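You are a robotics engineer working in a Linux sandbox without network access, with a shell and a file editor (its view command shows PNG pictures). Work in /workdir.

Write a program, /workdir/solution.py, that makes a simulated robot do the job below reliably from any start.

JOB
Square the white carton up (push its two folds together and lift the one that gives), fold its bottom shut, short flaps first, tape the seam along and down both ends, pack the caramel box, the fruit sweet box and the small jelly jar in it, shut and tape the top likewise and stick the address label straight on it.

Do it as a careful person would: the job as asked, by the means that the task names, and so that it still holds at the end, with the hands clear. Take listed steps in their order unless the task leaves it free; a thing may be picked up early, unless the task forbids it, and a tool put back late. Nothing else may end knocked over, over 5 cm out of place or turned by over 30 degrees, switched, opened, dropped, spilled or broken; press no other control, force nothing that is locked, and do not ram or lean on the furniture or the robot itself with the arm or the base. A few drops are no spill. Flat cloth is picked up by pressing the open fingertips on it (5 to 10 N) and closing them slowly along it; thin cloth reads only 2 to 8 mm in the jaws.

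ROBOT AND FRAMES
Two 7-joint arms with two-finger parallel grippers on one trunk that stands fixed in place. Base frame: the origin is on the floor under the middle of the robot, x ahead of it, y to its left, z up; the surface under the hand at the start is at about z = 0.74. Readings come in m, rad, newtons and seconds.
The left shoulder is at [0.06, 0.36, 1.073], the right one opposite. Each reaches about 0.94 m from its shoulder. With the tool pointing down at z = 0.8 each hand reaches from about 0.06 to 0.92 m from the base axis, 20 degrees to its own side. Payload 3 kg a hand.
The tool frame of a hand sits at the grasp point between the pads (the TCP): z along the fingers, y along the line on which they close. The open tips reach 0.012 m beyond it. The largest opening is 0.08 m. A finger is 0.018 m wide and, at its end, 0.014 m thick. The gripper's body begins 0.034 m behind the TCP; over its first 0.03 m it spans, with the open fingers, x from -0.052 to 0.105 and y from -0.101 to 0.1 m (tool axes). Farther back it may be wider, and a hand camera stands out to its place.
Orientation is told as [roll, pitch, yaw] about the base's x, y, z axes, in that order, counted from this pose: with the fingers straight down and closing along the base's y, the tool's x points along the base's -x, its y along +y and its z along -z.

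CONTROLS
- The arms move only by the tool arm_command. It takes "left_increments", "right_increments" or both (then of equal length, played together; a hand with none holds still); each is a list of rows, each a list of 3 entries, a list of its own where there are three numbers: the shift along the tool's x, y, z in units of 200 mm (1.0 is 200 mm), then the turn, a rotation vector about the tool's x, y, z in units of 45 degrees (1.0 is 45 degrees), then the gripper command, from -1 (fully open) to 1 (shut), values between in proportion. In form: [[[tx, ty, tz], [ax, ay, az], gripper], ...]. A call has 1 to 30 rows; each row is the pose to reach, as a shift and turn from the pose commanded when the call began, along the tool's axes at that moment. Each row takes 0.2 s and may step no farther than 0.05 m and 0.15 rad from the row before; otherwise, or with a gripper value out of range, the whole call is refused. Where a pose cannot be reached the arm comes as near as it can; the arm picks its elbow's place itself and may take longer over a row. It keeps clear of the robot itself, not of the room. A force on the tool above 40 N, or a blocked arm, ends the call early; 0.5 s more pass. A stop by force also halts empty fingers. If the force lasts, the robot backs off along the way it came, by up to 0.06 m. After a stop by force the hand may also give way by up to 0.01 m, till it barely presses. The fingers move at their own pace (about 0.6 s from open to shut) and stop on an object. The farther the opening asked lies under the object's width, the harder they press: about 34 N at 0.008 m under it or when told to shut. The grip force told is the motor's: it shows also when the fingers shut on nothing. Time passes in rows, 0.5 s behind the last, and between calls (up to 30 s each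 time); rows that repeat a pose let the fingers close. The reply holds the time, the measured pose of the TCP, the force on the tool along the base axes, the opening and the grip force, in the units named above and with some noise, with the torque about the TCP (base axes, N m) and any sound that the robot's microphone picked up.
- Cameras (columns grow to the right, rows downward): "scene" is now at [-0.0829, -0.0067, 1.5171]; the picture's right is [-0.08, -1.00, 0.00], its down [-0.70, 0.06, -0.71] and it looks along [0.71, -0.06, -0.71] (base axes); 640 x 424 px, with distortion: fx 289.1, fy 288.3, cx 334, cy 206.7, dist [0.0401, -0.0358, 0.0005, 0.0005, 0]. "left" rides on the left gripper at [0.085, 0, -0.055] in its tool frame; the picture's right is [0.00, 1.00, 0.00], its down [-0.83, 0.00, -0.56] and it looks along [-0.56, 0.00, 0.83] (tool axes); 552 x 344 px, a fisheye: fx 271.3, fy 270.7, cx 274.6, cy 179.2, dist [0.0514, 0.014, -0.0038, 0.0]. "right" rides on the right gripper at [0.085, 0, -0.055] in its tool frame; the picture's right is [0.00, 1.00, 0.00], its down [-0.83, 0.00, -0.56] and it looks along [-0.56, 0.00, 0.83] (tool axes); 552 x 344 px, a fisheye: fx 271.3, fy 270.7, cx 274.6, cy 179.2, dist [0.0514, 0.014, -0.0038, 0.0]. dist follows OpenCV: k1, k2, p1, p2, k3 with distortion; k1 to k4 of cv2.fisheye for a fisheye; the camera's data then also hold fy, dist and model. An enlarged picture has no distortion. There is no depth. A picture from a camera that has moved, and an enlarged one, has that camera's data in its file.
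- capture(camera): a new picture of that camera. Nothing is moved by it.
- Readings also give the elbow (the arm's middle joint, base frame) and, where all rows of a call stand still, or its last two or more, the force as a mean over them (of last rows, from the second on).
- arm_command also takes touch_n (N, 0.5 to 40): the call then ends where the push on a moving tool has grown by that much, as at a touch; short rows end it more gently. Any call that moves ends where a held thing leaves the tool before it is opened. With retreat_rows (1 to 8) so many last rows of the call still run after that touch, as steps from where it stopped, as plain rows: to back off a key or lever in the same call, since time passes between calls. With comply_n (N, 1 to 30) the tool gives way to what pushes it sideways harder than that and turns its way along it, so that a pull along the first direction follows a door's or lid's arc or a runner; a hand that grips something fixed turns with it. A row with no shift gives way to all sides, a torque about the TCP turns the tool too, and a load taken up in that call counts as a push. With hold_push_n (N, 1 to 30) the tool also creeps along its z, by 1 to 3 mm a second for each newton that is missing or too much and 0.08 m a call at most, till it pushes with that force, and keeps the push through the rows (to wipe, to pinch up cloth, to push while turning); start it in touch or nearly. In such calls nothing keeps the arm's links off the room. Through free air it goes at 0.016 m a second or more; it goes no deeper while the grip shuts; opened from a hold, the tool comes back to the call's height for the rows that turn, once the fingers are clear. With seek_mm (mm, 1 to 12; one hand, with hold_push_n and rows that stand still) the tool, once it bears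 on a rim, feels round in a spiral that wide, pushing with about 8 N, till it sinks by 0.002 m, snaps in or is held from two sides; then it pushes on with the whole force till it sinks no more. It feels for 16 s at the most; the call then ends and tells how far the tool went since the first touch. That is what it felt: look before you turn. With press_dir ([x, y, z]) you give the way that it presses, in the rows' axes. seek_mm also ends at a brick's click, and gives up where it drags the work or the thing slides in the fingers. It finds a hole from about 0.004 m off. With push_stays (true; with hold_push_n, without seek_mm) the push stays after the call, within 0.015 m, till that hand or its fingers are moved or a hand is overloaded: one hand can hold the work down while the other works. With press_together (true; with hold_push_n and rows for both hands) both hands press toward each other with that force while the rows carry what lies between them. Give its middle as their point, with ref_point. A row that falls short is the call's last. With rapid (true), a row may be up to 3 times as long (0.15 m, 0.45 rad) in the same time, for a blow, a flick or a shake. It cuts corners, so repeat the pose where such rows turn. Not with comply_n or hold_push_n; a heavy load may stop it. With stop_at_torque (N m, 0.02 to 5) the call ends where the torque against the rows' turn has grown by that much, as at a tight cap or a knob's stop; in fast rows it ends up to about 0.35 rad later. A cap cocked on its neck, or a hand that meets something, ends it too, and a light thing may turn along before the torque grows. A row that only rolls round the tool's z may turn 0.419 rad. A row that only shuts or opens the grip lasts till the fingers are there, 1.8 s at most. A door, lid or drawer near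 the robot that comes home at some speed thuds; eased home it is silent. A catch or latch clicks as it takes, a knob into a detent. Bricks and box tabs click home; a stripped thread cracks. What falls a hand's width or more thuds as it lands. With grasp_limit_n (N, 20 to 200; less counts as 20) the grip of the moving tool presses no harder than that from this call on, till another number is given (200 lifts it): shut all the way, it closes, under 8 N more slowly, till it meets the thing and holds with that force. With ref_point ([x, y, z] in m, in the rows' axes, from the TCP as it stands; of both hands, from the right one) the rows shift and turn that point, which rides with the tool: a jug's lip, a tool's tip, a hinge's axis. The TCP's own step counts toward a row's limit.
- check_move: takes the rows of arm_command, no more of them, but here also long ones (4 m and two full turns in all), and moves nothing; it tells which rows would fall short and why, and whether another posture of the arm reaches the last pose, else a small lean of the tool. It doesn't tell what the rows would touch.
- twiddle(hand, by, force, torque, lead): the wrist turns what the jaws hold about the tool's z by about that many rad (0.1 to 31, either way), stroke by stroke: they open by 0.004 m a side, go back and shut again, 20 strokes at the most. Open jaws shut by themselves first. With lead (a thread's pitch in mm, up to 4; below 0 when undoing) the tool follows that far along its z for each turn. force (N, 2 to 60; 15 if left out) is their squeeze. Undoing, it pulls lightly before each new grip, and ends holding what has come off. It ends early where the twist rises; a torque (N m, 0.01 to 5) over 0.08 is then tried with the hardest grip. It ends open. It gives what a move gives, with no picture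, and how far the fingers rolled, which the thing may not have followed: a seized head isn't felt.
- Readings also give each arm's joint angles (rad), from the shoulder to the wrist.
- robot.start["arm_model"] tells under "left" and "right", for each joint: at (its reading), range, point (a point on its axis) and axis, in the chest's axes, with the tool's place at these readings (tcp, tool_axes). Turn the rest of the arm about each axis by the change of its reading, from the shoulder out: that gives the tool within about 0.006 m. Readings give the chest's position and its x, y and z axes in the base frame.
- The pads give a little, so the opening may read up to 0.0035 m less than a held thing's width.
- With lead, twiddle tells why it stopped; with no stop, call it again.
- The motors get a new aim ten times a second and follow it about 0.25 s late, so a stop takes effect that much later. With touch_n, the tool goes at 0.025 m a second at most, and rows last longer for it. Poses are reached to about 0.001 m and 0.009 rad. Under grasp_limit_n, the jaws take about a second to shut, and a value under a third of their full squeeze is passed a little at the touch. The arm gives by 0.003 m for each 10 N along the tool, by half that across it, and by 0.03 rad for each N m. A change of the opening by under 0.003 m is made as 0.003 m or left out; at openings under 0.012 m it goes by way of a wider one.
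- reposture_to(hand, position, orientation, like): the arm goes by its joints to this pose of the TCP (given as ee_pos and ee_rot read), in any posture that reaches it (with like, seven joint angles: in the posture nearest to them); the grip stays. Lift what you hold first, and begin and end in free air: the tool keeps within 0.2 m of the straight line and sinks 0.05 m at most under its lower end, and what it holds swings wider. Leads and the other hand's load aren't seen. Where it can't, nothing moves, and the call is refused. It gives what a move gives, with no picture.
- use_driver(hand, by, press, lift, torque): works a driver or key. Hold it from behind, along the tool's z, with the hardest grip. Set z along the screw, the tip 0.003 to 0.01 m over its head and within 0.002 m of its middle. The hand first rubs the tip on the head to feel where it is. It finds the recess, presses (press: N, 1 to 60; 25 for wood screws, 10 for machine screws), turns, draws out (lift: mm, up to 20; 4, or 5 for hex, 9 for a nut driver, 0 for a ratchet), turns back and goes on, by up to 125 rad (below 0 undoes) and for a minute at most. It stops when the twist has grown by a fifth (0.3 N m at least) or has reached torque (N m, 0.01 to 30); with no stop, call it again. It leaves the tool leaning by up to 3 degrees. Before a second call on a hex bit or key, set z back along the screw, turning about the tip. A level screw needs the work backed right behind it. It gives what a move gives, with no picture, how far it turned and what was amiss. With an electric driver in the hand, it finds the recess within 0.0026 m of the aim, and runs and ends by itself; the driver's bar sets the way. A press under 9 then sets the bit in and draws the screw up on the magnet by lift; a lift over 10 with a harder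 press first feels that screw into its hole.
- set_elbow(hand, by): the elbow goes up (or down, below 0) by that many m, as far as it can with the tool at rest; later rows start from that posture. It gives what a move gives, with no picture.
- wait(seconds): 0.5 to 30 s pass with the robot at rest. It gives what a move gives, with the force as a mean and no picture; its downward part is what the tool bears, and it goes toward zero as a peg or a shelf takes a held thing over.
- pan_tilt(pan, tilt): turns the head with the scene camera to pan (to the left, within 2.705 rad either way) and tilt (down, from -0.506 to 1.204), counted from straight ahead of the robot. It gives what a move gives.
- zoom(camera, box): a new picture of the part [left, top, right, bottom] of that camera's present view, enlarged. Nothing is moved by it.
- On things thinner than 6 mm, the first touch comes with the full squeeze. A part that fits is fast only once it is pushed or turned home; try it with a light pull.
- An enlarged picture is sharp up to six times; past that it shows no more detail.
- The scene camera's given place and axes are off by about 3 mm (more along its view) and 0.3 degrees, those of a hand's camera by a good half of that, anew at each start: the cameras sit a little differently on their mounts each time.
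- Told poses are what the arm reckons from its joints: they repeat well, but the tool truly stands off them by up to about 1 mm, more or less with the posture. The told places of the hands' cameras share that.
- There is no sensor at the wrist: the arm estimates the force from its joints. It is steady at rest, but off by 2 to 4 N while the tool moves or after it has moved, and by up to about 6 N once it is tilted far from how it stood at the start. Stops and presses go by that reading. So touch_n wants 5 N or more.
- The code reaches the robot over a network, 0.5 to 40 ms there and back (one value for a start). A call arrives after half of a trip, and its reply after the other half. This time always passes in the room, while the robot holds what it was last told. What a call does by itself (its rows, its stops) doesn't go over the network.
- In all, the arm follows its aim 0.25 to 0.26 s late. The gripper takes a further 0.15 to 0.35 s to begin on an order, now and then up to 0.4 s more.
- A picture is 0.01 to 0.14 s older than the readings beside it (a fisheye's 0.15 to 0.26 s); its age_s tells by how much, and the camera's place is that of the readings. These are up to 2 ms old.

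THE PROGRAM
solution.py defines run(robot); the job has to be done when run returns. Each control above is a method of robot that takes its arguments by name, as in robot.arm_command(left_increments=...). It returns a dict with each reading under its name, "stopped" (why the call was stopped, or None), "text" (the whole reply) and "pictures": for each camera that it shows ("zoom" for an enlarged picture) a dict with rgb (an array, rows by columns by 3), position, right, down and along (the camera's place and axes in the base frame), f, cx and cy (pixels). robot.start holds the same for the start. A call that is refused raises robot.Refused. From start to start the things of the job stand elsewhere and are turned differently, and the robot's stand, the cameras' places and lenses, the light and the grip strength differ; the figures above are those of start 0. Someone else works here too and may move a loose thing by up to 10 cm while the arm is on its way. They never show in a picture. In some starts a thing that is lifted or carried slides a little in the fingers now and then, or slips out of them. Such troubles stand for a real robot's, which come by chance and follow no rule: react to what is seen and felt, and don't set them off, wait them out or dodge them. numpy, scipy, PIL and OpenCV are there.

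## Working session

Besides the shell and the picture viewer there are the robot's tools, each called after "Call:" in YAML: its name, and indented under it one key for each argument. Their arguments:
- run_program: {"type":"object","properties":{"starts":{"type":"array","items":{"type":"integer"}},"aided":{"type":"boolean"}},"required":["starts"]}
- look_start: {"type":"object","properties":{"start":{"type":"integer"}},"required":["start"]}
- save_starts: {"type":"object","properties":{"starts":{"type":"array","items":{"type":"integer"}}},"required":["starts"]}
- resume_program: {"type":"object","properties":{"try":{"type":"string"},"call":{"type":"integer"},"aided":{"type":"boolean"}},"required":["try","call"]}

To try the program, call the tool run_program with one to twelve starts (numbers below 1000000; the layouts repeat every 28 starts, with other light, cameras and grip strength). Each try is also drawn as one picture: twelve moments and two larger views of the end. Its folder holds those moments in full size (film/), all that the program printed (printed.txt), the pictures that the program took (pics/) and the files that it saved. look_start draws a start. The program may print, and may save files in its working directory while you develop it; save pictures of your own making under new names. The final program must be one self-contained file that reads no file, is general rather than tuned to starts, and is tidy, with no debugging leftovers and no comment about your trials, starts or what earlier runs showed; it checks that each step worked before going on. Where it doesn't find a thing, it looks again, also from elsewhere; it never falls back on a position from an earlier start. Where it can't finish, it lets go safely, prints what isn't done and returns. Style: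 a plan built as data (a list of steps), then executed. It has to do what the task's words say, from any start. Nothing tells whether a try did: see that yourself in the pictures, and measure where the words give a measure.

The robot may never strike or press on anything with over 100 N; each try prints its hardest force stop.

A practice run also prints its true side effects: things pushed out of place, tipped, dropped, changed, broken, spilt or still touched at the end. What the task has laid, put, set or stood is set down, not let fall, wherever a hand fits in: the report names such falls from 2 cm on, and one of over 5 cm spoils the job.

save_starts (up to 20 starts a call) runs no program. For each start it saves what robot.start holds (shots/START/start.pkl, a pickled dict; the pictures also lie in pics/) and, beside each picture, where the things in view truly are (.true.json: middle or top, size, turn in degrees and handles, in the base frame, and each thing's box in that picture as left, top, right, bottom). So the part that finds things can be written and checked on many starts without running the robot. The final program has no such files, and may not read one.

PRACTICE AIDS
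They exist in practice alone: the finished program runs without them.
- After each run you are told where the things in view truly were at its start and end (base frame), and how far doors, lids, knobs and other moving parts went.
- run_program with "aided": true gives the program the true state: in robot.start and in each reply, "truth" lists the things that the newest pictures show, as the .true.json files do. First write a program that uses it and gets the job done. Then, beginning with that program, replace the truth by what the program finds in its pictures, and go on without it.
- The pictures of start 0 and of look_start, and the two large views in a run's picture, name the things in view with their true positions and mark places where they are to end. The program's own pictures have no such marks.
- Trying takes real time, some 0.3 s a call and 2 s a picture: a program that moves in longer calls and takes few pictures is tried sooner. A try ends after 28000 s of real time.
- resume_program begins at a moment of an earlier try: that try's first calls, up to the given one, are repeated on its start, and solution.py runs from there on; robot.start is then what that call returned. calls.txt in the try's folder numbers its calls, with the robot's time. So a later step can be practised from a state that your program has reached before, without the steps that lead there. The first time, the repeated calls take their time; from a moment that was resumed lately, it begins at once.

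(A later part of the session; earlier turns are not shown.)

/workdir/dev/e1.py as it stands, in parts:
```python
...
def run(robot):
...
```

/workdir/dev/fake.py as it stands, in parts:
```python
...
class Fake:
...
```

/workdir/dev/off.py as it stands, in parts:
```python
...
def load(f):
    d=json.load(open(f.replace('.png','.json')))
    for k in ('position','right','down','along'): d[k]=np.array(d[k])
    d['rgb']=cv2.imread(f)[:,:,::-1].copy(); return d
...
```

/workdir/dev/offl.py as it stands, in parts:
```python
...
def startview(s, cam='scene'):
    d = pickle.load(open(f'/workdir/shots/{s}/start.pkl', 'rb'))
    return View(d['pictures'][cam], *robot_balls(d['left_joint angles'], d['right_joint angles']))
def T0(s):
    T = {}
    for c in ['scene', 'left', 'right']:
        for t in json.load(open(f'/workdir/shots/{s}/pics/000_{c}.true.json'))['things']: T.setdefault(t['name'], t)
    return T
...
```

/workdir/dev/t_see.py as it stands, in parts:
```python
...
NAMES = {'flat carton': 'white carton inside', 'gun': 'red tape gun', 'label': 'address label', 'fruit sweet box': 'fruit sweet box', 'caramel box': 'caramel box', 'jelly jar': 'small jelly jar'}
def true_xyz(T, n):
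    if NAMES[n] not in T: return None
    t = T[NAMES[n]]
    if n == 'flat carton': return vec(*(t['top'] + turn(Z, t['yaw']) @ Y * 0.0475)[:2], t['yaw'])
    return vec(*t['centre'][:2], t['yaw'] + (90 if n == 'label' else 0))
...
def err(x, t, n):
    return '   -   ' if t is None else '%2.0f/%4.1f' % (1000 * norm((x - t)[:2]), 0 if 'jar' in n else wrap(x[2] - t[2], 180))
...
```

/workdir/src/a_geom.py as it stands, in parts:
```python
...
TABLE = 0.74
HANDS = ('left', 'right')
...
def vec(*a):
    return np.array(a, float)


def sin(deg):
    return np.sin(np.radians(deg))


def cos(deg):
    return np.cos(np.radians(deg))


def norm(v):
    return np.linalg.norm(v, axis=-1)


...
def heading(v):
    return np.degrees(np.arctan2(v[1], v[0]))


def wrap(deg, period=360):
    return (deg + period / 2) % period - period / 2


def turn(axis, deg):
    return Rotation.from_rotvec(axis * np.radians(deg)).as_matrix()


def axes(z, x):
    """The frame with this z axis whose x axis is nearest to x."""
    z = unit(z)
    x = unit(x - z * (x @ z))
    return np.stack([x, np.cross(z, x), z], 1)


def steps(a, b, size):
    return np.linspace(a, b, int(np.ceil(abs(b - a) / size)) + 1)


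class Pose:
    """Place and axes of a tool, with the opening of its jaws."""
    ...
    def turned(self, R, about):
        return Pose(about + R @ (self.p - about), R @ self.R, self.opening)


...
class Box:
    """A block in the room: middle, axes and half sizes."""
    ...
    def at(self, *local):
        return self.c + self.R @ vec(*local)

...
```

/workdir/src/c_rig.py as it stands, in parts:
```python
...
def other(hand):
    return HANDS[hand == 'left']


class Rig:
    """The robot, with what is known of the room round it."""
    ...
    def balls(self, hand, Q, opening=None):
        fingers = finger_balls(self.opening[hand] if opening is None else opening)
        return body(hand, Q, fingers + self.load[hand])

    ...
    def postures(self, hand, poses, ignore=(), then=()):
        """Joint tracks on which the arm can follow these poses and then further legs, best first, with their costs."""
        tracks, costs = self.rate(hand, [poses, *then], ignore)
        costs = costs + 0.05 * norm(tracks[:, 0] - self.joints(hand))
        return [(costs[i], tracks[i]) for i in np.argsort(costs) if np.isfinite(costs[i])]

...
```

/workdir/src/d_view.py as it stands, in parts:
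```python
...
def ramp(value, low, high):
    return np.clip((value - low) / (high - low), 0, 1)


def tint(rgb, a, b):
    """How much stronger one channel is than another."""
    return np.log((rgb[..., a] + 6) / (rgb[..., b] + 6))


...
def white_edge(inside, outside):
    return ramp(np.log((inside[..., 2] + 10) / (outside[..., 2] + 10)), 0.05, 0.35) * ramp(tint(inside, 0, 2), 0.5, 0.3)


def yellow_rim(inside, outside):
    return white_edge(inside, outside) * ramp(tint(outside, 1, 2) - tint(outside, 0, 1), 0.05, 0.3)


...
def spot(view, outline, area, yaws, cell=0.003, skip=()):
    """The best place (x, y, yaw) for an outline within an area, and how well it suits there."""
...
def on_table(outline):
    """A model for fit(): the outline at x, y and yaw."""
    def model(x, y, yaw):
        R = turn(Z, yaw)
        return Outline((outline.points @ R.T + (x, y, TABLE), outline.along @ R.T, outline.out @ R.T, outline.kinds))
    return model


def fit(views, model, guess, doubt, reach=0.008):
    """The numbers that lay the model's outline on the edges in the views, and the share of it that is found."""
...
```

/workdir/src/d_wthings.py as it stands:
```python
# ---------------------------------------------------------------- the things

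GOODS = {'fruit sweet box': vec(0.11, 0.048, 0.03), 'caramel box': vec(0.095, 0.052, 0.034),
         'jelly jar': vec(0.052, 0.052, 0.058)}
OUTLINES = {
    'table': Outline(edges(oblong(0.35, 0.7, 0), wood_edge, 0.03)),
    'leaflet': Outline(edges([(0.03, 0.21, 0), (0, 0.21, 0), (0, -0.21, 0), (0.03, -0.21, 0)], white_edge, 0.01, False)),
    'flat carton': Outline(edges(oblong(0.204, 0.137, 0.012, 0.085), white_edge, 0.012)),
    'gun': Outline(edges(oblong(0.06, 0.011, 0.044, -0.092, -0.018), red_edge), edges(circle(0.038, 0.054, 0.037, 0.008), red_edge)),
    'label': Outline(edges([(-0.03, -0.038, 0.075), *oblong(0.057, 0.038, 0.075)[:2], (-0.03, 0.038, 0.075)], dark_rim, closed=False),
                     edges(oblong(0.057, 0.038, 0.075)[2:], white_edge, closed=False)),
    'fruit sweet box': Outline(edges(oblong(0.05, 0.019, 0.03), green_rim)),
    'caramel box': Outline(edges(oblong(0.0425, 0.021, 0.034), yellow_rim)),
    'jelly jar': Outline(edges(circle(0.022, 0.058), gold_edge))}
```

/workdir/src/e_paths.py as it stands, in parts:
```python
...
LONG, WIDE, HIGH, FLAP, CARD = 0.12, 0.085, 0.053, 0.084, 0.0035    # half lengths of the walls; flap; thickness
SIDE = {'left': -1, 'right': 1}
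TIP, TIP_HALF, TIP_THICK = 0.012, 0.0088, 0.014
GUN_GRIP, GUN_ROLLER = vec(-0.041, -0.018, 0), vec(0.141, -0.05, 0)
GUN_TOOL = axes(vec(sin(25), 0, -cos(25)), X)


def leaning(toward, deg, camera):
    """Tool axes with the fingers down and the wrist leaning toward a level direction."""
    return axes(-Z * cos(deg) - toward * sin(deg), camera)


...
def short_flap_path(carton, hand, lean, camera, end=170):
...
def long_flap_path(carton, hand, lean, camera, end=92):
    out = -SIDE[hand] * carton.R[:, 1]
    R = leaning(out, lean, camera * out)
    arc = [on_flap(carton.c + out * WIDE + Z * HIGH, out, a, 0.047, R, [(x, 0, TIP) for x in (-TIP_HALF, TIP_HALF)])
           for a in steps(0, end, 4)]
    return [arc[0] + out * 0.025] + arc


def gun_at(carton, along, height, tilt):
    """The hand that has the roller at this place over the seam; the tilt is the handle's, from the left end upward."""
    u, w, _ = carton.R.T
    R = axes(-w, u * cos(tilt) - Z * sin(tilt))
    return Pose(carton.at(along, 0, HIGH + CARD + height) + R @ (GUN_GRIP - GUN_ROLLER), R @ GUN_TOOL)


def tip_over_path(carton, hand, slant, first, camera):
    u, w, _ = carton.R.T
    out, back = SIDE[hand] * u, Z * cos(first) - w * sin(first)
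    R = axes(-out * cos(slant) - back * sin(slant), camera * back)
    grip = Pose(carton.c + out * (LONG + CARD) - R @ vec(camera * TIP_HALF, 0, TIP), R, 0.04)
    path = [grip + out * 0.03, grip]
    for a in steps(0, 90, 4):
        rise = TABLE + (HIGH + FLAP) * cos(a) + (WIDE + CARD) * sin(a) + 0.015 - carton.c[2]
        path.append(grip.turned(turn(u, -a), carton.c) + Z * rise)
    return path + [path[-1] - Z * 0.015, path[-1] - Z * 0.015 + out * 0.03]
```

View /workdir/view/m.png

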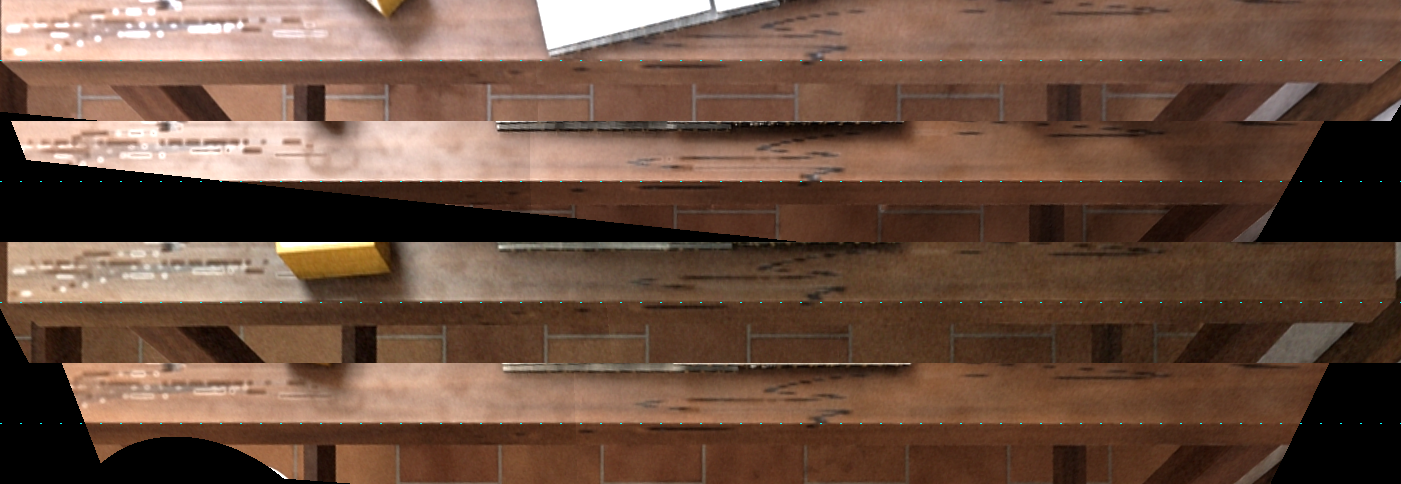

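```bash
cd /workdir && sed -i 's/oblong(0.35, 0.7, 0), wood_edge/oblong(0.373, 0.698, 0), wood_edge/' src/d_wthings.py && python3 - <<'E'
import re
s=open('/workdir/src/d_view.py').read()
s=s.replace("return white_edge(inside, outside) * ramp(tint(outside, 1, 2) - tint(outside, 0, 1), 0.05, 0.3)",
"yellow = ramp(tint(outside, 1, 2) - tint(outside, 0, 1), 0.05, 0.3) * ramp(tint(outside, 0, 1) - tint(inside, 0, 1), 0, 0.06)\n    return white_edge(inside, outside) * yellow")
open('/workdir/src/d_view.py','w').write(s)
E
cat > dev/t_lay.py <<'E'
exec(open('/workdir/dev/t_see.py').read().split("if __name__")[0])
L={}; ims=[]
for s in range(28):
    v=startview(s); T=T0(s); P={}
    x,sc=spot(v,OUTLINES['table'],Box((0.88,0,0),np.eye(3),(0.2,0.4,0)),range(-20,21),0.008)
    x,q=fit([v],on_table(OUTLINES['table']),x,vec(.02,.02,2),0.012); P['table']=x
    table=Box((*x[:2],0),turn(Z,x[2]),(0.375,0.7,0)); row=['%2d edge %.3f y %.2f yaw %3d %.2f'%(s,table.c@table.R[:,0]-0.375,table.c@table.R[:,1],x[2],sc)]
    outs=[on_table(OUTLINES['table'])(*x)]; skip=[]
    for n,yaws,cell,box in (('flat carton',range(-130,-45,2),0.006,(0.085,0.21,0.14)),('leaflet',range(-40,41,2),0.005,(0.3,0.3,0.22)),('gun',range(-60,61,3),0.003,(0,0.17,0.07)),('label',range(-60,61,4),0.003,(0.02,0.08,0.07)),('fruit sweet box',range(0,180,5),0.003,(0,0.06,0.03)),('caramel box',range(0,180,5),0.003,(0,0.052,0.031)),('jelly jar',[0],0.003,(0,0,0))):
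        lev=TABLE+OUTLINES[n].points[:,2].mean()
        sk=[Box(v.eye+(b.c-v.eye)*(lev-v.eye[2])/(b.c[2]-v.eye[2]),b.R,b.half) for b in skip]
        x,sc=spot(v,OUTLINES[n],Box(table.at(-0.07,0,0),table.R,(0.3,0.7,0)),yaws,cell,sk)
        x,q=fit([v],on_table(OUTLINES[n]),x,vec(0.01,0.01,5)); outs.append(on_table(OUTLINES[n])(*x))
        t=true_xyz(T,n) if n in NAMES else None
        row.append('%s %s %.1f'%(n[:2],err(x,t,n),sc)); P[n]=x if t is None else t
        skip.append(Box(vec(*x[:2],lev)+turn(Z,x[2])@X*box[0],turn(Z,x[2]),(box[1],box[2],0.1)))
        if n=='flat carton': row.append('(%.2f %.2f %3d)'%(*((vec(*x[:2],0)-table.c)@table.R+(0.375,0,0))[:2],x[2]+90-P['table'][2]))
        if n=='leaflet': row.append('(%.2f %.2f %3d)'%(*((vec(*x[:2],0)-table.c)@table.R+(0.375,0,0))[:2],x[2]-P['table'][2]))
    print('|'.join([row[0],row[2],row[4]]+row[-3:])); L[s]=P
pickle.dump(L,open('/workdir/dev/layouts.pkl','wb'))
E
python3 dev/t_lay.py
```

```text
 0 edge 0.487 y -0.04 yaw   0 0.59|(0.16 0.07  12)|(0.00 0.49   0)|fr 835/11.1 0.2|ca 572/-67.9 0.0|je 519/ 0.0 0.0
 1 edge 0.474 y -0.05 yaw  12 0.52|(0.19 0.09   0)|(0.00 0.49   0)|fr 812/21.1 0.1|ca  9/ 1.2 0.5|je 472/ 0.0 0.7
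 2 edge 0.475 y 0.09 yaw   5 0.71|(0.19 0.08   1)|(0.48 0.05   0)|fr 14/ 0.8 0.6|ca 12/ 2.5 0.6|je 467/ 0.0 0.9
 3 edge 0.428 y 0.01 yaw   8 0.75|(0.19 0.08   0)|(0.49 0.05   0)|fr  4/ 2.1 0.4|ca  4/-0.6 0.5|je 250/ 0.0 0.8
 4 edge 0.583 y 0.10 yaw   2 0.47|(0.13 0.07   4)|(0.48 0.15  -2)|fr 972/-52.2 0.1|ca 15/ 2.4 0.4|je 14/ 0.0 1.0
 5 edge 0.538 y 0.07 yaw  12 0.53|(0.13 0.07  16)|(0.43 0.09 -17)|fr  5/-0.4 0.5|ca  5/ 0.1 0.5|je 47/ 0.0 0.8
 6 edge 0.471 y -0.08 yaw   0 0.62|(0.22 0.07  17)|(0.46 0.09  -8)|fr  4/-0.2 0.6|ca  4/ 0.6 0.6|je  1/ 0.0 1.0
 7 edge 0.529 y -0.05 yaw   5 0.65|(0.18 0.10  -1)|(0.42 0.03  12)|fr  4/-1.3 0.6|ca  1/-0.7 0.4|je  5/ 0.0 1.0
 8 edge 0.450 y 0.02 yaw  -2 0.72|(0.19 0.08   0)|(0.49 0.05   0)|fr  8/ 1.0 0.3|ca  8/-0.6 0.4|je  5/ 0.0 1.0
 9 edge 0.456 y -0.05 yaw -11 0.66|(0.17 0.07   0)|(0.43 -0.03  -5)|fr 13/ 0.5 0.3|ca  7/ 0.4 0.5|je 18/ 0.0 1.0
10 edge 0.483 y 0.05 yaw  -3 0.60|(0.13 0.10  15)|(0.00 0.48   0)|fr 860/22.8 0.2|ca 503/-0.5 0.1|je 433/ 0.0 0.7
11 edge 0.470 y 0.09 yaw   1 0.65|(0.14 0.07   4)|(0.49 -0.00  14)|fr 82/85.1 0.2|ca  4/ 0.7 0.3|je  7/ 0.0 1.0
12 edge 0.513 y 0.06 yaw  12 0.58|(0.19 0.09   0)|(0.49 0.06   0)|fr  5/ 2.1 0.3|ca  5/ 0.9 0.4|je  5/ 0.0 1.0
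13 edge 0.510 y -0.02 yaw   0 0.59|(0.19 0.09   0)|(0.00 0.50   0)|fr 745/-74.4 0.2|ca 166/-74.1 0.1|je 12/ 0.0 0.8
14 edge 0.435 y 0.01 yaw  -5 0.65|(0.19 0.09   0)|(0.00 0.50   0)|fr 428/-5.5 0.1|ca  7/ 0.6 0.3|je 260/ 0.0 0.7
15 edge 0.540 y -0.09 yaw  -8 0.64|(0.19 0.09   0)|(0.00 -0.65  41)|fr  7/ 0.4 0.6|ca  7/ 0.1 0.4|je 10/ 0.0 1.0
16 edge 0.472 y -0.05 yaw -10 0.63|(0.22 0.09  10)|(0.53 0.05   0)|fr  9/-0.3 0.5|ca  9/ 2.1 0.4|je 16/ 0.0 1.0
17 edge 0.544 y -0.05 yaw -13 0.71|(0.16 0.06   1)|(0.00 0.44   0)|fr 772/-69.1 0.1|ca 575/54.0 0.1|je 291/ 0.0 0.7
18 edge 0.555 y 0.10 yaw  -6 0.59|(0.16 0.11   0)|(0.38 0.06   2)|fr 158/73.0 0.2|ca  3/-0.8 0.3|je 341/ 0.0 0.8
19 edge 0.512 y -0.05 yaw   6 0.58|(0.19 0.08   0)|(0.00 0.49   0)|fr 883/-13.6 0.1|ca 506/-74.0 0.0|je 240/ 0.0 0.3
20 edge 0.441 y -0.09 yaw  -6 0.60|(0.11 0.09  17)|(0.00 0.49   0)|fr 771/17.9 0.1|ca 223/-70.0 0.2|je  7/ 0.0 0.6
21 edge 0.482 y 0.07 yaw   8 0.51|(0.19 0.08   0)|(0.00 0.48   0)|fr 817/ 7.6 0.2|ca 480/-57.0 0.1|je 211/ 0.0 0.7
22 edge 0.467 y 0.07 yaw  -9 0.75|(0.19 0.08   1)|(0.49 0.05   0)|fr  4/-0.3 0.5|ca  4/-1.6 0.5|je  3/ 0.0 1.0
23 edge 0.502 y -0.05 yaw  10 0.59|(0.14 0.08   0)|(0.01 0.18   1)|fr  9/ 0.8 0.3|ca 447/71.0 0.0|je 299/ 0.0 0.7
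24 edge 0.499 y -0.06 yaw -12 0.63|(0.19 0.09   0)|(0.00 0.50   0)|fr  7/ 0.1 0.3|ca 650/-28.8 0.1|je 248/ 0.0 0.8
25 edge 0.488 y 0.05 yaw   3 0.46|(0.16 0.07   3)|(0.00 0.48   0)|fr 839/ 9.6 0.1|ca 535/84.6 0.2|je 501/ 0.0 0.7
26 edge 0.520 y -0.06 yaw  12 0.59|(0.19 0.08   0)|(0.49 0.05   0)|fr  3/-1.5 0.6|ca  4/-0.3 0.8|je  3/ 0.0 0.7
27 edge 0.565 y 0.04 yaw  -2 0.53|(0.12 0.11   8)|(0.47 0.01  -8)|fr  8/ 1.4 0.5|ca 25/-89.2 0.2|je 10/ 0.0 1.0
```

```bash
cd /workdir && sed -i 's/Box(table.at(-0.07,0,0),table.R,(0.3,0.7,0)),yaws/Box(table.at(0.1,0,0),table.R,(0.16,0.4,0)) if n=="leaflet" else Box(table.at(-0.1,0,0),table.R,(0.27,0.7,0)),yaws/' dev/t_lay.py && python3 dev/t_lay.py | cut -d'|' -f3- | paste - - ; cat > /tmp/a.py <<'E'
exec(open('/workdir/dev/offl.py').read()); exec(open('/workdir/dev/fake.py').read())
rig=Rig(Fake())
c=Box((0.6,0.05,0.879),turn(Z,-55),(LONG,WIDE,HIGH))
t=time.time(); f=rig.postures('left',short_flap_path(c,'left',10,1),['arm']); print(len(f),time.time()-t)
import cProfile; cProfile.run("rig.postures('left',short_flap_path(c,'left',10,1),['arm'])",sort='cumtime')
E
python3 /tmp/a.py | head -24
```

```text
(0.47 0.05  10)|fr  5/ 0.0 0.4|ca  2/ 0.3 0.3|je  5/ 0.0 0.7	(0.48 0.05   0)|fr 15/ 6.1 0.2|ca  9/ 1.2 0.5|je  6/ 0.0 0.9
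(0.48 0.05   0)|fr 14/ 0.8 0.6|ca 12/ 2.5 0.6|je 44/ 0.0 0.9	(0.49 0.05   0)|fr  4/ 2.1 0.4|ca  4/-0.6 0.5|je 178/ 0.0 0.4
(0.48 0.15  -2)|fr 972/-52.2 0.1|ca 15/ 2.4 0.4|je 14/ 0.0 1.0	(0.43 0.09 -17)|fr  5/-0.4 0.5|ca  5/ 0.1 0.5|je 47/ 0.0 0.8
(0.46 0.09  -8)|fr  4/-0.2 0.6|ca  4/ 0.6 0.6|je  1/ 0.0 1.0	(0.42 0.03  12)|fr  4/-1.3 0.6|ca  1/-0.7 0.4|je  5/ 0.0 1.0
(0.49 0.05   0)|fr  8/ 1.0 0.3|ca  8/-0.6 0.4|je  5/ 0.0 1.0	(0.43 -0.03  -5)|fr 13/ 0.5 0.3|ca  7/ 0.4 0.5|je 18/ 0.0 1.0
(0.47 0.05  18)|fr 11/-0.8 0.7|ca  9/ 0.6 0.5|je 10/ 0.0 1.0	(0.49 -0.00  14)|fr 82/85.1 0.2|ca  4/ 0.7 0.3|je  7/ 0.0 1.0
(0.49 0.06   0)|fr  5/ 2.1 0.3|ca  5/ 0.9 0.4|je  5/ 0.0 1.0	(0.49 0.06   0)|fr  8/ 0.2 0.5|ca  8/ 1.9 0.3|je 12/ 0.0 0.7
(0.49 0.07   0)|fr  4/-1.0 0.3|ca  7/ 0.6 0.5|je  4/ 0.0 0.8	(0.49 0.06   0)|fr  7/ 0.4 0.6|ca  7/ 0.1 0.4|je 10/ 0.0 1.0
(0.53 0.05   0)|fr  9/-0.3 0.5|ca  9/ 2.1 0.4|je 16/ 0.0 1.0	(0.49 -0.03   0)|fr  4/ 0.5 0.4|ca  7/ 0.5 0.5|je  4/ 0.0 1.0
(0.38 0.06   2)|fr 158/73.0 0.2|ca  3/-0.8 0.3|je 33/ 0.0 0.5	(0.48 0.05   0)|fr  9/ 0.8 0.2|ca  8/-0.6 0.1|je  6/ 0.0 1.0
(0.50 0.05   7)|fr  7/ 0.7 0.7|ca  9/ 0.7 0.5|je 69/ 0.0 0.6	(0.62 0.36 -44)|fr 11/-0.7 0.6|ca 11/ 1.0 0.6|je 13/ 0.0 1.0
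(0.49 0.05   0)|fr  4/-0.3 0.5|ca  4/-1.6 0.5|je  3/ 0.0 1.0	(0.45 0.04   3)|fr  9/ 0.8 0.6|ca  7/ 1.8 0.4|je  6/ 0.0 1.0
(0.49 0.06   0)|fr  7/ 0.1 0.8|ca  6/ 0.4 0.5|je 12/ 0.0 1.0	(0.38 0.08  -2)|fr  3/ 0.6 0.5|ca  3/-2.6 0.2|je  3/ 0.0 1.0
(0.49 0.05   0)|fr  3/-1.5 0.6|ca  4/-0.3 0.8|je  3/ 0.0 0.7	(0.47 0.01  -8)|fr  8/ 1.4 0.5|ca 25/-89.2 0.2|je 10/ 0.0 1.0
44 0.11270356178283691
         94981 function calls in 0.143 seconds

   Ordered by: cumulative time

   ncalls  tottime  percall  cumtime  percall filename:lineno(function)
        1    0.000    0.000    0.143    0.143 {built-in method builtins.exec}
        1    0.000    0.000    0.143    0.143 <string>:1(<module>)
        1    0.000    0.000    0.141    0.141 <string>:337(postures)
        1    0.001    0.001    0.141    0.141 <string>:299(rate)
       57    0.013    0.000    0.067    0.001 <string>:165(solve)
      268    0.033    0.000    0.051    0.000 <string>:134(chain)
        1    0.000    0.000    0.044    0.044 <string>:185(follow)
       44    0.002    0.000    0.039    0.001 <string>:287(clearance)
      100    0.005    0.000    0.032    0.000 <string>:211(body)
        1    0.001    0.001    0.028    0.028 <string>:195(stances)
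     2989    0.023    0.000    0.023    0.000 {method 'reduce' of 'numpy.ufunc' objects}
      200    0.005    0.000    0.020    0.000 <string>:102(distance)
      785    0.001    0.000    0.015    0.000 <string>:32(norm)
       44    0.000    0.000    0.014    0.000 <string>:283(balls)
      785    0.004    0.000    0.014    0.000 _linalg.py:2623(norm)
     2414    0.010    0.000    0.012    0.000 shape_base.py:380(stack)
      456    0.000    0.000    0.010    0.000 {method 'max' of 'numpy.ndarray' objects}
      456    0.000    0.000    0.010    0.000 _methods.py:41(_amax)
```

```bash
cd /workdir && python3 - <<'E'
s=open('src/e_paths.py').read()
s=s[:s.index('def tip_over_path')]
s+='''def tape_legs(carton):
    """Up the right wall and onto the top; along the seam; over the edge, down the left wall and off."""
    def bend(end, angles, tilt):
        return [gun_at(carton, end * (LONG + 0.0005) + 0.0125 * cos(a), 0.0125 * sin(a) - 0.003, tilt) for a in angles]

    wall = LONG + 0.013
    return ([gun_at(carton, wall + 0.03, -TAIL, 115), gun_at(carton, wall, -TAIL, 115), *bend(1, range(0, 91, 10), 115),
             gun_at(carton, 0.04, 0.0095, 115)],
            [gun_at(carton, 0.04 - 0.13 * k, 0.0095, 115 - 80 * k) for k in steps(0, 1, 0.04)],
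            [gun_at(carton, -0.09, 0.0095, 35), *bend(-1, range(90, 181, 10), 35),
             *(gun_at(carton, -wall, -TAIL, tilt) for tilt in range(35, 61, 5)), gun_at(carton, -wall - 0.03, -TAIL, 60)])


def tip_at(point, R, way, opening):
    """The hand whose fingertips, pressing this way, just touch the point."""
    return Pose(point - R @ vec(np.sign(R[:, 0] @ way) * TIP_HALF, 0, TIP), R, opening)


def straddle_path(carton):
    u = carton.R[:, 0]
    hold = tip_at(carton.at(-0.075, 0, HIGH + CARD), leaning(-u, 20, -u), -Z, 0.08)
    return [hold + Z * 0.08, hold]


def steady_path(carton, along, lean, camera):
    w = carton.R[:, 1]
    hold = tip_at(carton.at(along, 0.065, HIGH + CARD), leaning(w, lean, camera * w), -Z, 0.08)
    return [hold + Z * 0.03, hold]


def flip_paths(carton, driver, sense, lean, camera):
    """One open hand turns the carton over; a corner of the other's shut fingers is the pivot."""
    out = SIDE[driver] * carton.R[:, 0]
    middle = carton.c - Z * 0.03
    up, down = TABLE + 0.16 - middle[2], TABLE + CARD + HIGH + 0.03 - middle[2]
    R = turn(Z, -8 * SIDE[other(driver)]) @ leaning(-out, lean, -camera * out)
    pivot = tip_at(middle - out * (LONG + CARD), R, out, 0) - R[:, 1] * np.sign(R[:, 1] @ out) * TIP_THICK
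    wall = middle + out * (LONG + CARD)
    level = Pose(wall + out * TIP, axes(-out, -Z), 0.08)
    keys = ([(0.03, 0, 18, 0)] + [(0, up * k, 18 * (1 - k), 0) for k in steps(0, 1, 0.125)]
            + [(0, up, 0, roll) for roll in steps(5, 180, 5)]
            + [(0, up + (down - up) * k, 25 * k, 180) for k in steps(0.1, 1, 0.1)] + [(0.03, down, 25, 180)])
    return {driver: [level.turned(turn(out, sense * roll), wall).turned(turn(np.cross(out, Z), slant), wall + Z * TIP_HALF)
                     + out * gap + Z * rise for gap, rise, slant, roll in keys],
            other(driver): [pivot - out * gap + Z * rise for gap, rise, _, _ in keys]}
'''
s=s.replace("GUN_TOOL = axes(vec(sin(25), 0, -cos(25)), X)\n","""GUN_TOOL = axes(vec(sin(25), 0, -cos(25)), X)
GUN_BALLS = [(*(vec(x, y, 0) - GUN_GRIP) @ GUN_TOOL, r) for x, y, r in (
    *((0.037 + 0.026 * cos(a), 0.008 + 0.026 * sin(a), 0.034) for a in range(0, 360, 72)),
    (0.125, -0.04, 0.03), (-0.138, -0.018, 0.02), (-0.1, -0.018, 0.02))]
TAIL = 0.055    # how far the tape runs down each end
""")
open('src/e_paths.py','w').write(s)
E
cat > dev/t_feas.py <<'E'
exec(open('/workdir/dev/fake.py').read()); exec(open('/workdir/dev/offl.py').read())
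rig=Rig(Fake()); IG=('carton','arm')
def gap(l,r,sync=True,n=10):
    (a,ra),(b,rb)=[rig.balls(h,t[np.linspace(0,len(t)-1,n).astype(int)]) for h,t in zip(HANDS,(l,r))]
    return (norm(a[:,:,None]-b[:,None])-ra[:,None]-rb).min()
def opts(h,paths,then=()):
    return sorted([(c,t,k) for k,p in paths.items() for c,t in rig.postures(h,p,IG,then)[:12:2]],key=lambda o:o[0])
def pair(L,R,need=0.008):
    for c,l,r in sorted([(l[0]+r[0],l,r) for l in L for r in R],key=lambda o:o[0])[:150]:
        if gap(l[1],r[1])>need: return c,l,r
    return (99 if L and R else 91 if R else 92 if L else 93),None,None
def stage(n,c):
    rig.load['right']=[]
    if n=='short': return pair(*[opts(h,{(l,m):short_flap_path(c,h,l,m) for l in (10,) for m in (1,-1)}) for h in HANDS])
    if n=='long': return pair(*[opts(h,{(l,m):long_flap_path(c,h,l,m) for l,m in ((0,1),(15,1),(30,1),(45,-1))}) for h in HANDS])
    if n[:4]=='flip':
        d='left' if n=='flipL' else 'right'
        P={d:{s:flip_paths(c,d,s,45,1)[d] for s in (1,-1)},other(d):{k:flip_paths(c,d,1,*k)[other(d)] for k in ((45,1),(57,-1))}}
        return pair(*[opts(h,P[h]) for h in HANDS])
    rig.load['right']=GUN_BALLS; legs=tape_legs(c)
    if n=='tape1': return pair(opts('left',{0:straddle_path(c)}),opts('right',{0:legs[0]},legs[1:]))
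    if n=='tape0': return pair(opts('left',{0:straddle_path(c)}),opts('right',{0:sum(legs,[])}),-1)
    S={(a,l,m):steady_path(c,a,l,m) for a in (-0.06,0.05) for l,m in ((15,1),(35,1),(60,-1))}
    if n=='tape2': return pair(opts('left',S),opts('right',{0:legs[1]},legs[2:]))
    if n=='tape3': return pair(opts('left',S),opts('right',{0:legs[2]}))
if __name__=='__main__':
    z=float(sys.argv[1])
    for n in sys.argv[2:]:
        print(n)
        for x in (0.56,0.63,0.70):
            print(' x',x,' | '.join(' '.join('%3.1f'%v if v<9.9 else ' %2d'%v for v in [stage(n,Box((x,y,z),turn(Z,h),(LONG,WIDE,HIGH)))[0] for h in (-20,-35,-50,-65,-80,-95)]) for y in (-0.1,0.05,0.2,0.35)),flush=True)
E
export OMP_NUM_THREADS=1; (python3 dev/t_feas.py 0.877 short long flipL flipR > /tmp/f1 &  python3 dev/t_feas.py 0.877 tape0 tape1 tape2 tape3 > /tmp/f2; wait); cat /tmp/f1 /tmp/f2
```

```text
short
 x 0.56 0.4 0.4 0.4 0.3 0.3 0.3 | 1.8 0.7 0.4 0.3 0.3 0.3 |  92 1.5 0.5 0.4 0.3 0.3 |  92  92  92 0.6 0.4 0.4
 x 0.63  92 1.0 0.5 0.4 0.3 0.3 |  92 1.5 0.5 0.3 0.3 0.3 |  92  92 0.8 0.4 0.3 0.3 |  92  92  92  92 0.6 0.5
 x 0.7  92  92 1.1 0.4 0.3 0.3 |  92  92  92 0.5 0.3 0.3 |  92  92  92 0.7 0.6 0.4 |  92  92  92  92  92  92
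long
 x 0.56 0.5 0.5 0.5  99  99  99 | 0.4 0.4 0.4 0.5 0.7 0.7 | 0.4 0.4 0.4 0.5 0.7 0.8 | 0.4 0.5 0.5 0.6 0.8 0.9
 x 0.63 0.5 0.5 0.6  99  91  91 | 0.4 0.4 0.5  99  99  99 | 0.4 0.4 0.6 0.7 0.8 0.8 | 0.5 0.5 0.7 0.8 0.9  92
 x 0.7 0.5  99  91  91  91  91 | 0.5 0.5  99  99  91  91 | 0.5 0.5 0.6  99  99  99 | 1.3 0.9 0.9  99  92  92
flipL
 x 0.56  92  91  91 1.0 0.9 0.9 |  92  91 1.1 0.9 0.9 0.9 |  93  92 1.1 0.9 0.9 0.9 |  92  92  92 0.9 0.9 0.8
 x 0.63  92  93 1.8 1.0 0.9 0.8 |  92  93 1.1 0.9 0.9 0.9 |  93  92  92 0.9 0.9 0.8 |  92  92  92  92 0.9 0.9
 x 0.7  92  93  92 1.0 0.9 0.8 |  93  92  92 1.0 0.9 0.9 |  93  92  92  92 0.9 0.9 |  92  92  92  92  92 0.9
flipR
 x 0.56  92  92 1.1 1.0 0.9 0.9 |  92  92 1.1 0.9 0.9 0.9 |  92  92 1.6 0.9 0.8 0.9 |  92  92  92 0.9 0.8 0.9
 x 0.63  92  92  92 1.0 0.9 0.9 |  92  92  92 0.9 0.9 0.9 |  92  92  92 0.9 0.8 0.9 |  92  92  92  92 0.9 0.9
 x 0.7  92  92  92  92 0.9 0.9 |  92  92  92  92 0.8 0.9 |  92  92  92  92 0.8 0.9 |  92  92  92  92  92 0.9
tape0
 x 0.56  92 1.7 1.7 0.9 1.0 1.4 | 1.6 1.4 0.9 0.9 1.3  92 | 1.6 1.2 0.9  92  92  92 |  92 1.3  92  92  92  92
 x 0.63  92 1.7 1.5 0.8 0.9 1.3 |  92 1.4 0.9 0.9 1.1  92 |  92 1.3 0.8  92  92  92 |  92  92  92  92  92  92
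 x 0.7  92 1.6 1.4 0.8 0.9 1.2 |  92 1.4 1.3 0.8  92  92 |  92  92 0.8  92  92  92 |  92  92  92  92  92  92
tape1
 x 0.56  92 1.9 1.5 1.6 1.7 2.3 | 2.3 1.4 1.5 1.6 2.1  92 | 1.7 1.3 1.5  92  92  92 |  92 1.3  92  92  92  92
 x 0.63  92 2.2 1.4 1.5 1.6 2.1 |  92 1.4 1.4 1.5 1.8  92 |  92 1.3 1.3  92  92  92 |  92  92  92  92  92  92
 x 0.7  92 2.5 1.4 1.4 1.5 2.0 |  92 1.7 1.3 1.4  92  92 |  92  92 1.2  92  92  92 |  92  92  92  92  92  92
tape2
 x 0.56  92 1.6 1.3 1.3  99  99 | 2.1 1.2 1.2 1.2  99  92 | 1.4 1.1 1.3  92  92  92 | 1.2  99  92  92  92  92
 x 0.63  92 2.1 1.3  99  99  91 | 2.5 1.3 1.2  99  99  92 | 1.6 1.1 1.1  92  92  92 |  92 1.7  92  92  92  92
 x 0.7 2.8 2.4  99  91  91  91 |  92 1.5  99  99  92  93 |  92 1.2  99  92  92  92 |  92  92  92  92  92  92
tape3
 x 0.56  92 0.9 0.8 0.8 0.8  99 | 1.2 0.8 0.7 0.7 0.8  92 | 0.7 0.7  99  92  92  92 | 0.8  99  92  92  92  92
 x 0.63  92 1.2 0.8 0.8  99  91 | 1.6 0.8 0.7 0.8 0.8  92 | 0.9 0.7 0.7  92  92  92 | 0.7 1.2  92  92  92  92
 x 0.7 1.7 1.5 0.9  91  91  91 |  92 0.8 0.8 0.8  92  93 | 1.2 0.8 0.8  92  92  92 | 0.8  92  92  92  92  92
```

```bash
cd /workdir && python3 - <<'E'
s=open('src/e_paths.py').read()
s=s[:s.index('def flip_paths')]
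s+='''def flip_keys(carton, out):
    """The middle of the grip on the wall that faces this way, and gap, rise, slant and roll through a flip."""
    wall = carton.c - Z * 0.03 + out * (np.abs(out @ carton.R) @ carton.half + CARD)
    up, down = TABLE + 0.185 - wall[2], TABLE + CARD + HIGH + 0.03 - wall[2]
    return wall, ([(0.03, 0, 18, 0)] + [(0, up * k, 18 * (1 - k), 0) for k in steps(0, 1, 0.125)]
                  + [(0, up, 0, roll) for roll in steps(5, 180, 5)]
                  + [(0, up + (down - up) * k, 25 * k, 180) for k in steps(0.1, 1, 0.1)] + [(0.03, down, 25, 180)])


def driver_path(carton, out, sense):
    """The open hand that turns the carton over."""
    wall, keys = flip_keys(carton, out)
    level = Pose(wall + out * TIP, axes(-out, -Z), 0.08)
    return [level.turned(turn(out, sense * roll), wall).turned(turn(np.cross(out, Z), slant), wall + Z * TIP_HALF)
            + out * gap + Z * rise for gap, rise, slant, roll in keys]


def pivot_path(carton, out, swing):
    """The shut hand on one corner of whose fingers the carton turns."""
    wall, keys = flip_keys(carton, out)
    R = turn(out, swing) @ turn(Z, 8) @ leaning(out, 43, out)
    pivot = tip_at(wall, R, -out, 0) + R[:, 1] * np.sign(R[:, 1] @ out) * TIP_THICK
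    return [pivot + out * gap + Z * rise for gap, rise, _, _ in keys]
'''
s=s.replace('''def steady_path(carton, along, lean, camera):
    w = carton.R[:, 1]
    hold = tip_at(carton.at(along, 0.065, HIGH + CARD), leaning(w, lean, camera * w), -Z, 0.08)
''','''def steady_path(carton, along, toward, lean, camera):
    out = turn(Z, toward) @ carton.R[:, 1]
    hold = tip_at(carton.at(along, 0.068, HIGH + CARD), leaning(out, lean, camera * out), -Z, 0.03)
''')
open('src/e_paths.py','w').write(s)
s=open('dev/t_feas.py').read()
a=s.index("    if n[:4]=='flip'"); b=s.index("    rig.load['right']=GUN")
s=s[:a]+'''    if n[:4]=='flip':
        d='left' if n[4]=='L' else 'right'; out=SIDE[d]*(c.R[:,0] if n[5]=='u' else -c.R[:,1])
        P={d:{s:driver_path(c,out,s) for s in (1,-1)},other(d):{k:pivot_path(c,-out,k) for k in (-35,0,35)}}
        return pair(*[opts(h,P[h]) for h in HANDS])
'''+s[b:]
s=s.replace("S={(a,l,m):steady_path(c,a,l,m) for a in (-0.06,0.05) for l,m in ((15,1),(35,1),(60,-1))}","S={k:steady_path(c,*k) for k in ((-0.08,0,15,1),(-0.08,0,35,1),(-0.08,0,60,-1),(-0.08,30,60,-1),(-0.08,30,80,-1),(0.04,30,70,-1))}")
s=s.replace("opts('right',{0:legs[1]},legs[2:])","opts('right',{0:legs[1]+legs[2]})").replace("n=10","n=20")
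s=s.replace("(0.56,0.63,0.70)","(0.53,0.6,0.67)").replace("(-20,-35,-50,-65,-80,-95)","(-30,-40,-50,-60,-70)").replace("(-0.1,0.05,0.2,0.35)","(-0.1,0,0.1,0.2)")
open('dev/t_feas.py','w').write(s)
E
export OMP_NUM_THREADS=1; (python3 dev/t_feas.py 0.877 short long flipLu flipRw > /tmp/f1 &  python3 dev/t_feas.py 0.877 tape0 tape2 > /tmp/f2; wait); cat /tmp/f1 /tmp/f2
```

```text
short
 x 0.53 0.4 0.4 0.4 0.4 0.3 | 0.6 0.6 0.4 0.3 0.3 | 1.1 1.0 0.7 0.4 0.3 | 1.8 1.4 0.8 0.4 0.3
 x 0.6 0.5 0.5 0.4 0.4 0.3 | 1.3 0.5 0.4 0.4 0.3 |  92 0.8 0.4 0.4 0.3 |  92  92 0.7 0.4 0.3
 x 0.67  92 1.6 0.6 0.4 0.4 |  92  92 0.8 0.4 0.3 |  92  92 0.8 0.7 0.4 |  92  92  92 0.7 0.6
long
 x 0.53 0.5 0.5 0.6 0.7  99 | 0.4 0.4 0.4 0.5 0.5 | 0.4 0.4 0.4 0.4 0.5 | 0.4 0.4 0.4 0.4 0.5
 x 0.6 0.5 0.5 0.5 0.7  99 | 0.4 0.4 0.5 0.6  99 | 0.4 0.4 0.4 0.6 0.7 | 0.4 0.4 0.5 0.6 0.7
 x 0.67 0.5  99  91  91  91 | 0.5 0.5 0.6  99  99 | 0.4 0.5 0.6 0.6  99 | 0.5 0.5 0.6 0.7 0.8
flipLu
 x 0.53 1.7  91  91 1.2 1.0 | 2.4  91 1.5 1.1 1.0 |  91 1.9 1.6 1.1 0.9 |  91 1.9 1.5 1.0 0.9
 x 0.6 2.1  91 2.0 1.1 1.0 |  91  91 1.2 1.1 1.0 |  93 1.5 1.1 1.0 1.0 |  92 1.4 1.1 1.0 0.9
 x 0.67  93  91 1.7 1.1 1.0 |  93  92 1.2 1.1 1.0 |  93  92 1.1 1.1 1.0 |  92  92 1.4 1.0 0.9
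flipRw
 x 0.53 1.0 1.3 1.7  92 2.1 | 1.0 1.6  92  92 1.3 | 1.3  92  92 1.7 1.5 | 1.9  92 2.1 1.6 2.0
 x 0.6 1.0 1.1 1.5  92  93 | 1.0 1.2  92  92 1.7 | 1.1 2.0  92 2.1 1.4 | 1.6  92  92 1.8 1.9
 x 0.67 1.0 1.1 1.3  93  93 | 1.0 1.2 2.1  93  91 | 1.1 1.7  92  93  91 | 1.2  92  92  91  91
tape0
 x 0.53 1.7 1.6 1.3 1.3 1.0 | 1.8 1.6 0.9 0.9 1.0 | 1.5 1.1 0.9 0.9 1.1 | 1.5 1.0 0.9 1.0  92
 x 0.6 1.7 1.6 1.4 0.9 0.9 | 1.7 1.5 1.1 0.8 0.9 | 1.5 1.2 0.8 0.9 0.9 | 1.3 1.0 0.8 0.9  92
 x 0.67 1.8 1.7 1.4 1.0 0.8 | 1.7 1.6 1.2 0.8 0.9 | 1.6 1.3 0.9 0.8 0.9 |  92 1.1 0.8  92  92
tape2
 x 0.53 1.4 1.0 0.9 1.0 1.0 | 1.0 0.9 0.9 0.9 0.9 | 0.9 0.8 0.9  99  99 | 0.8  99  99  99  92
 x 0.6 1.5 1.1 0.9 0.9 1.0 | 1.3 0.9 0.9 0.9 1.0 | 1.0 0.8 0.8 0.9  99 | 0.8 0.8  99 1.1  92
 x 0.67 1.8 1.3 0.9 1.0  99 | 1.4 0.9 0.9 0.9  99 | 1.1 0.9 0.9 0.9  99 | 0.9 0.8 0.8  92  92
```

```bash
cd /workdir
python3 - <<'E'
exec(open('/workdir/dev/offl.py').read())
L=pickle.load(open('dev/layouts.pkl','rb'))
t=L[21]['table']; L[21]['leaflet']=vec(*(vec(*t[:2],0)+turn(Z,t[2])@vec(0.115,0.05,0))[:2],t[2]); pickle.dump(L,open('dev/layouts.pkl','wb'))
for s,P in L.items():
    o=[]
    for n in GOODS:
        d=P[n][:2]-(0.06,0.36)
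        if norm(d)>0.76: o.append('%s %.2f %d'%(n[:3],norm(d),abs(wrap(P[n][2]-heading(d),180))))
    g=vec(*P['gun'][:2],0)+turn(Z,P['gun'][2])@GUN_GRIP
    print(s,o,'gun %.2f'%norm(g[:2]-(0.06,-0.36)),'label',P['label'].round(2)[:2],end=' ; ' if s%2==0 else '\n')
E
```

```text
0 ['jel 0.77 22'] gun 0.60 label [ 0.71 -0.48] ; 1 [] gun 0.68 label [ 0.67 -0.33]
2 [] gun 0.66 label [ 0.62 -0.28] ; 3 [] gun 0.61 label [ 0.6  -0.33]
4 ['fru 0.76 50', 'car 0.87 71'] gun 0.82 label [ 0.73 -0.34] ; 5 [] gun 0.72 label [ 0.73 -0.22]
6 ['jel 0.79 80'] gun 0.61 label [ 0.57 -0.54] ; 7 [] gun 0.69 label [ 0.74 -0.41]
8 [] gun 0.57 label [ 0.56 -0.42] ; 9 ['jel 0.85 60'] gun 0.46 label [ 0.46 -0.61]
10 [] gun 0.65 label [ 0.65 -0.44] ; 11 ['jel 0.76 32'] gun 0.61 label [ 0.54 -0.35]
12 [] gun 0.72 label [ 0.68 -0.22] ; 13 ['car 0.80 15', 'jel 0.84 84'] gun 0.63 label [ 0.62 -0.43]
14 ['jel 0.79 58'] gun 0.53 label [ 0.5  -0.45] ; 15 ['car 0.86 40'] gun 0.61 label [ 0.56 -0.6 ]
16 ['jel 0.82 15'] gun 0.57 label [ 0.53 -0.63] ; 17 ['fru 0.83 8', 'jel 0.88 86'] gun 0.66 label [ 0.65 -0.64]
18 ['fru 0.84 66', 'jel 0.84 78'] gun 0.63 label [ 0.58 -0.41] ; 19 ['jel 0.78 5'] gun 0.68 label [ 0.67 -0.4 ]
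20 ['jel 0.88 1'] gun 0.67 label [ 0.48 -0.59] ; 21 [] gun 0.68 label [ 0.65 -0.26]
22 ['fru 0.87 64'] gun 0.55 label [ 0.52 -0.45] ; 23 [] gun 0.73 label [ 0.74 -0.36]
24 ['jel 0.89 8'] gun 0.55 label [ 0.49 -0.6 ] ; 25 [] gun 0.63 label [ 0.68 -0.4 ]
26 ['fru 0.77 10', 'jel 0.78 74'] gun 0.73 label [ 0.72 -0.33] ; 27 [] gun 0.65 label [ 0.63 -0.44]
```

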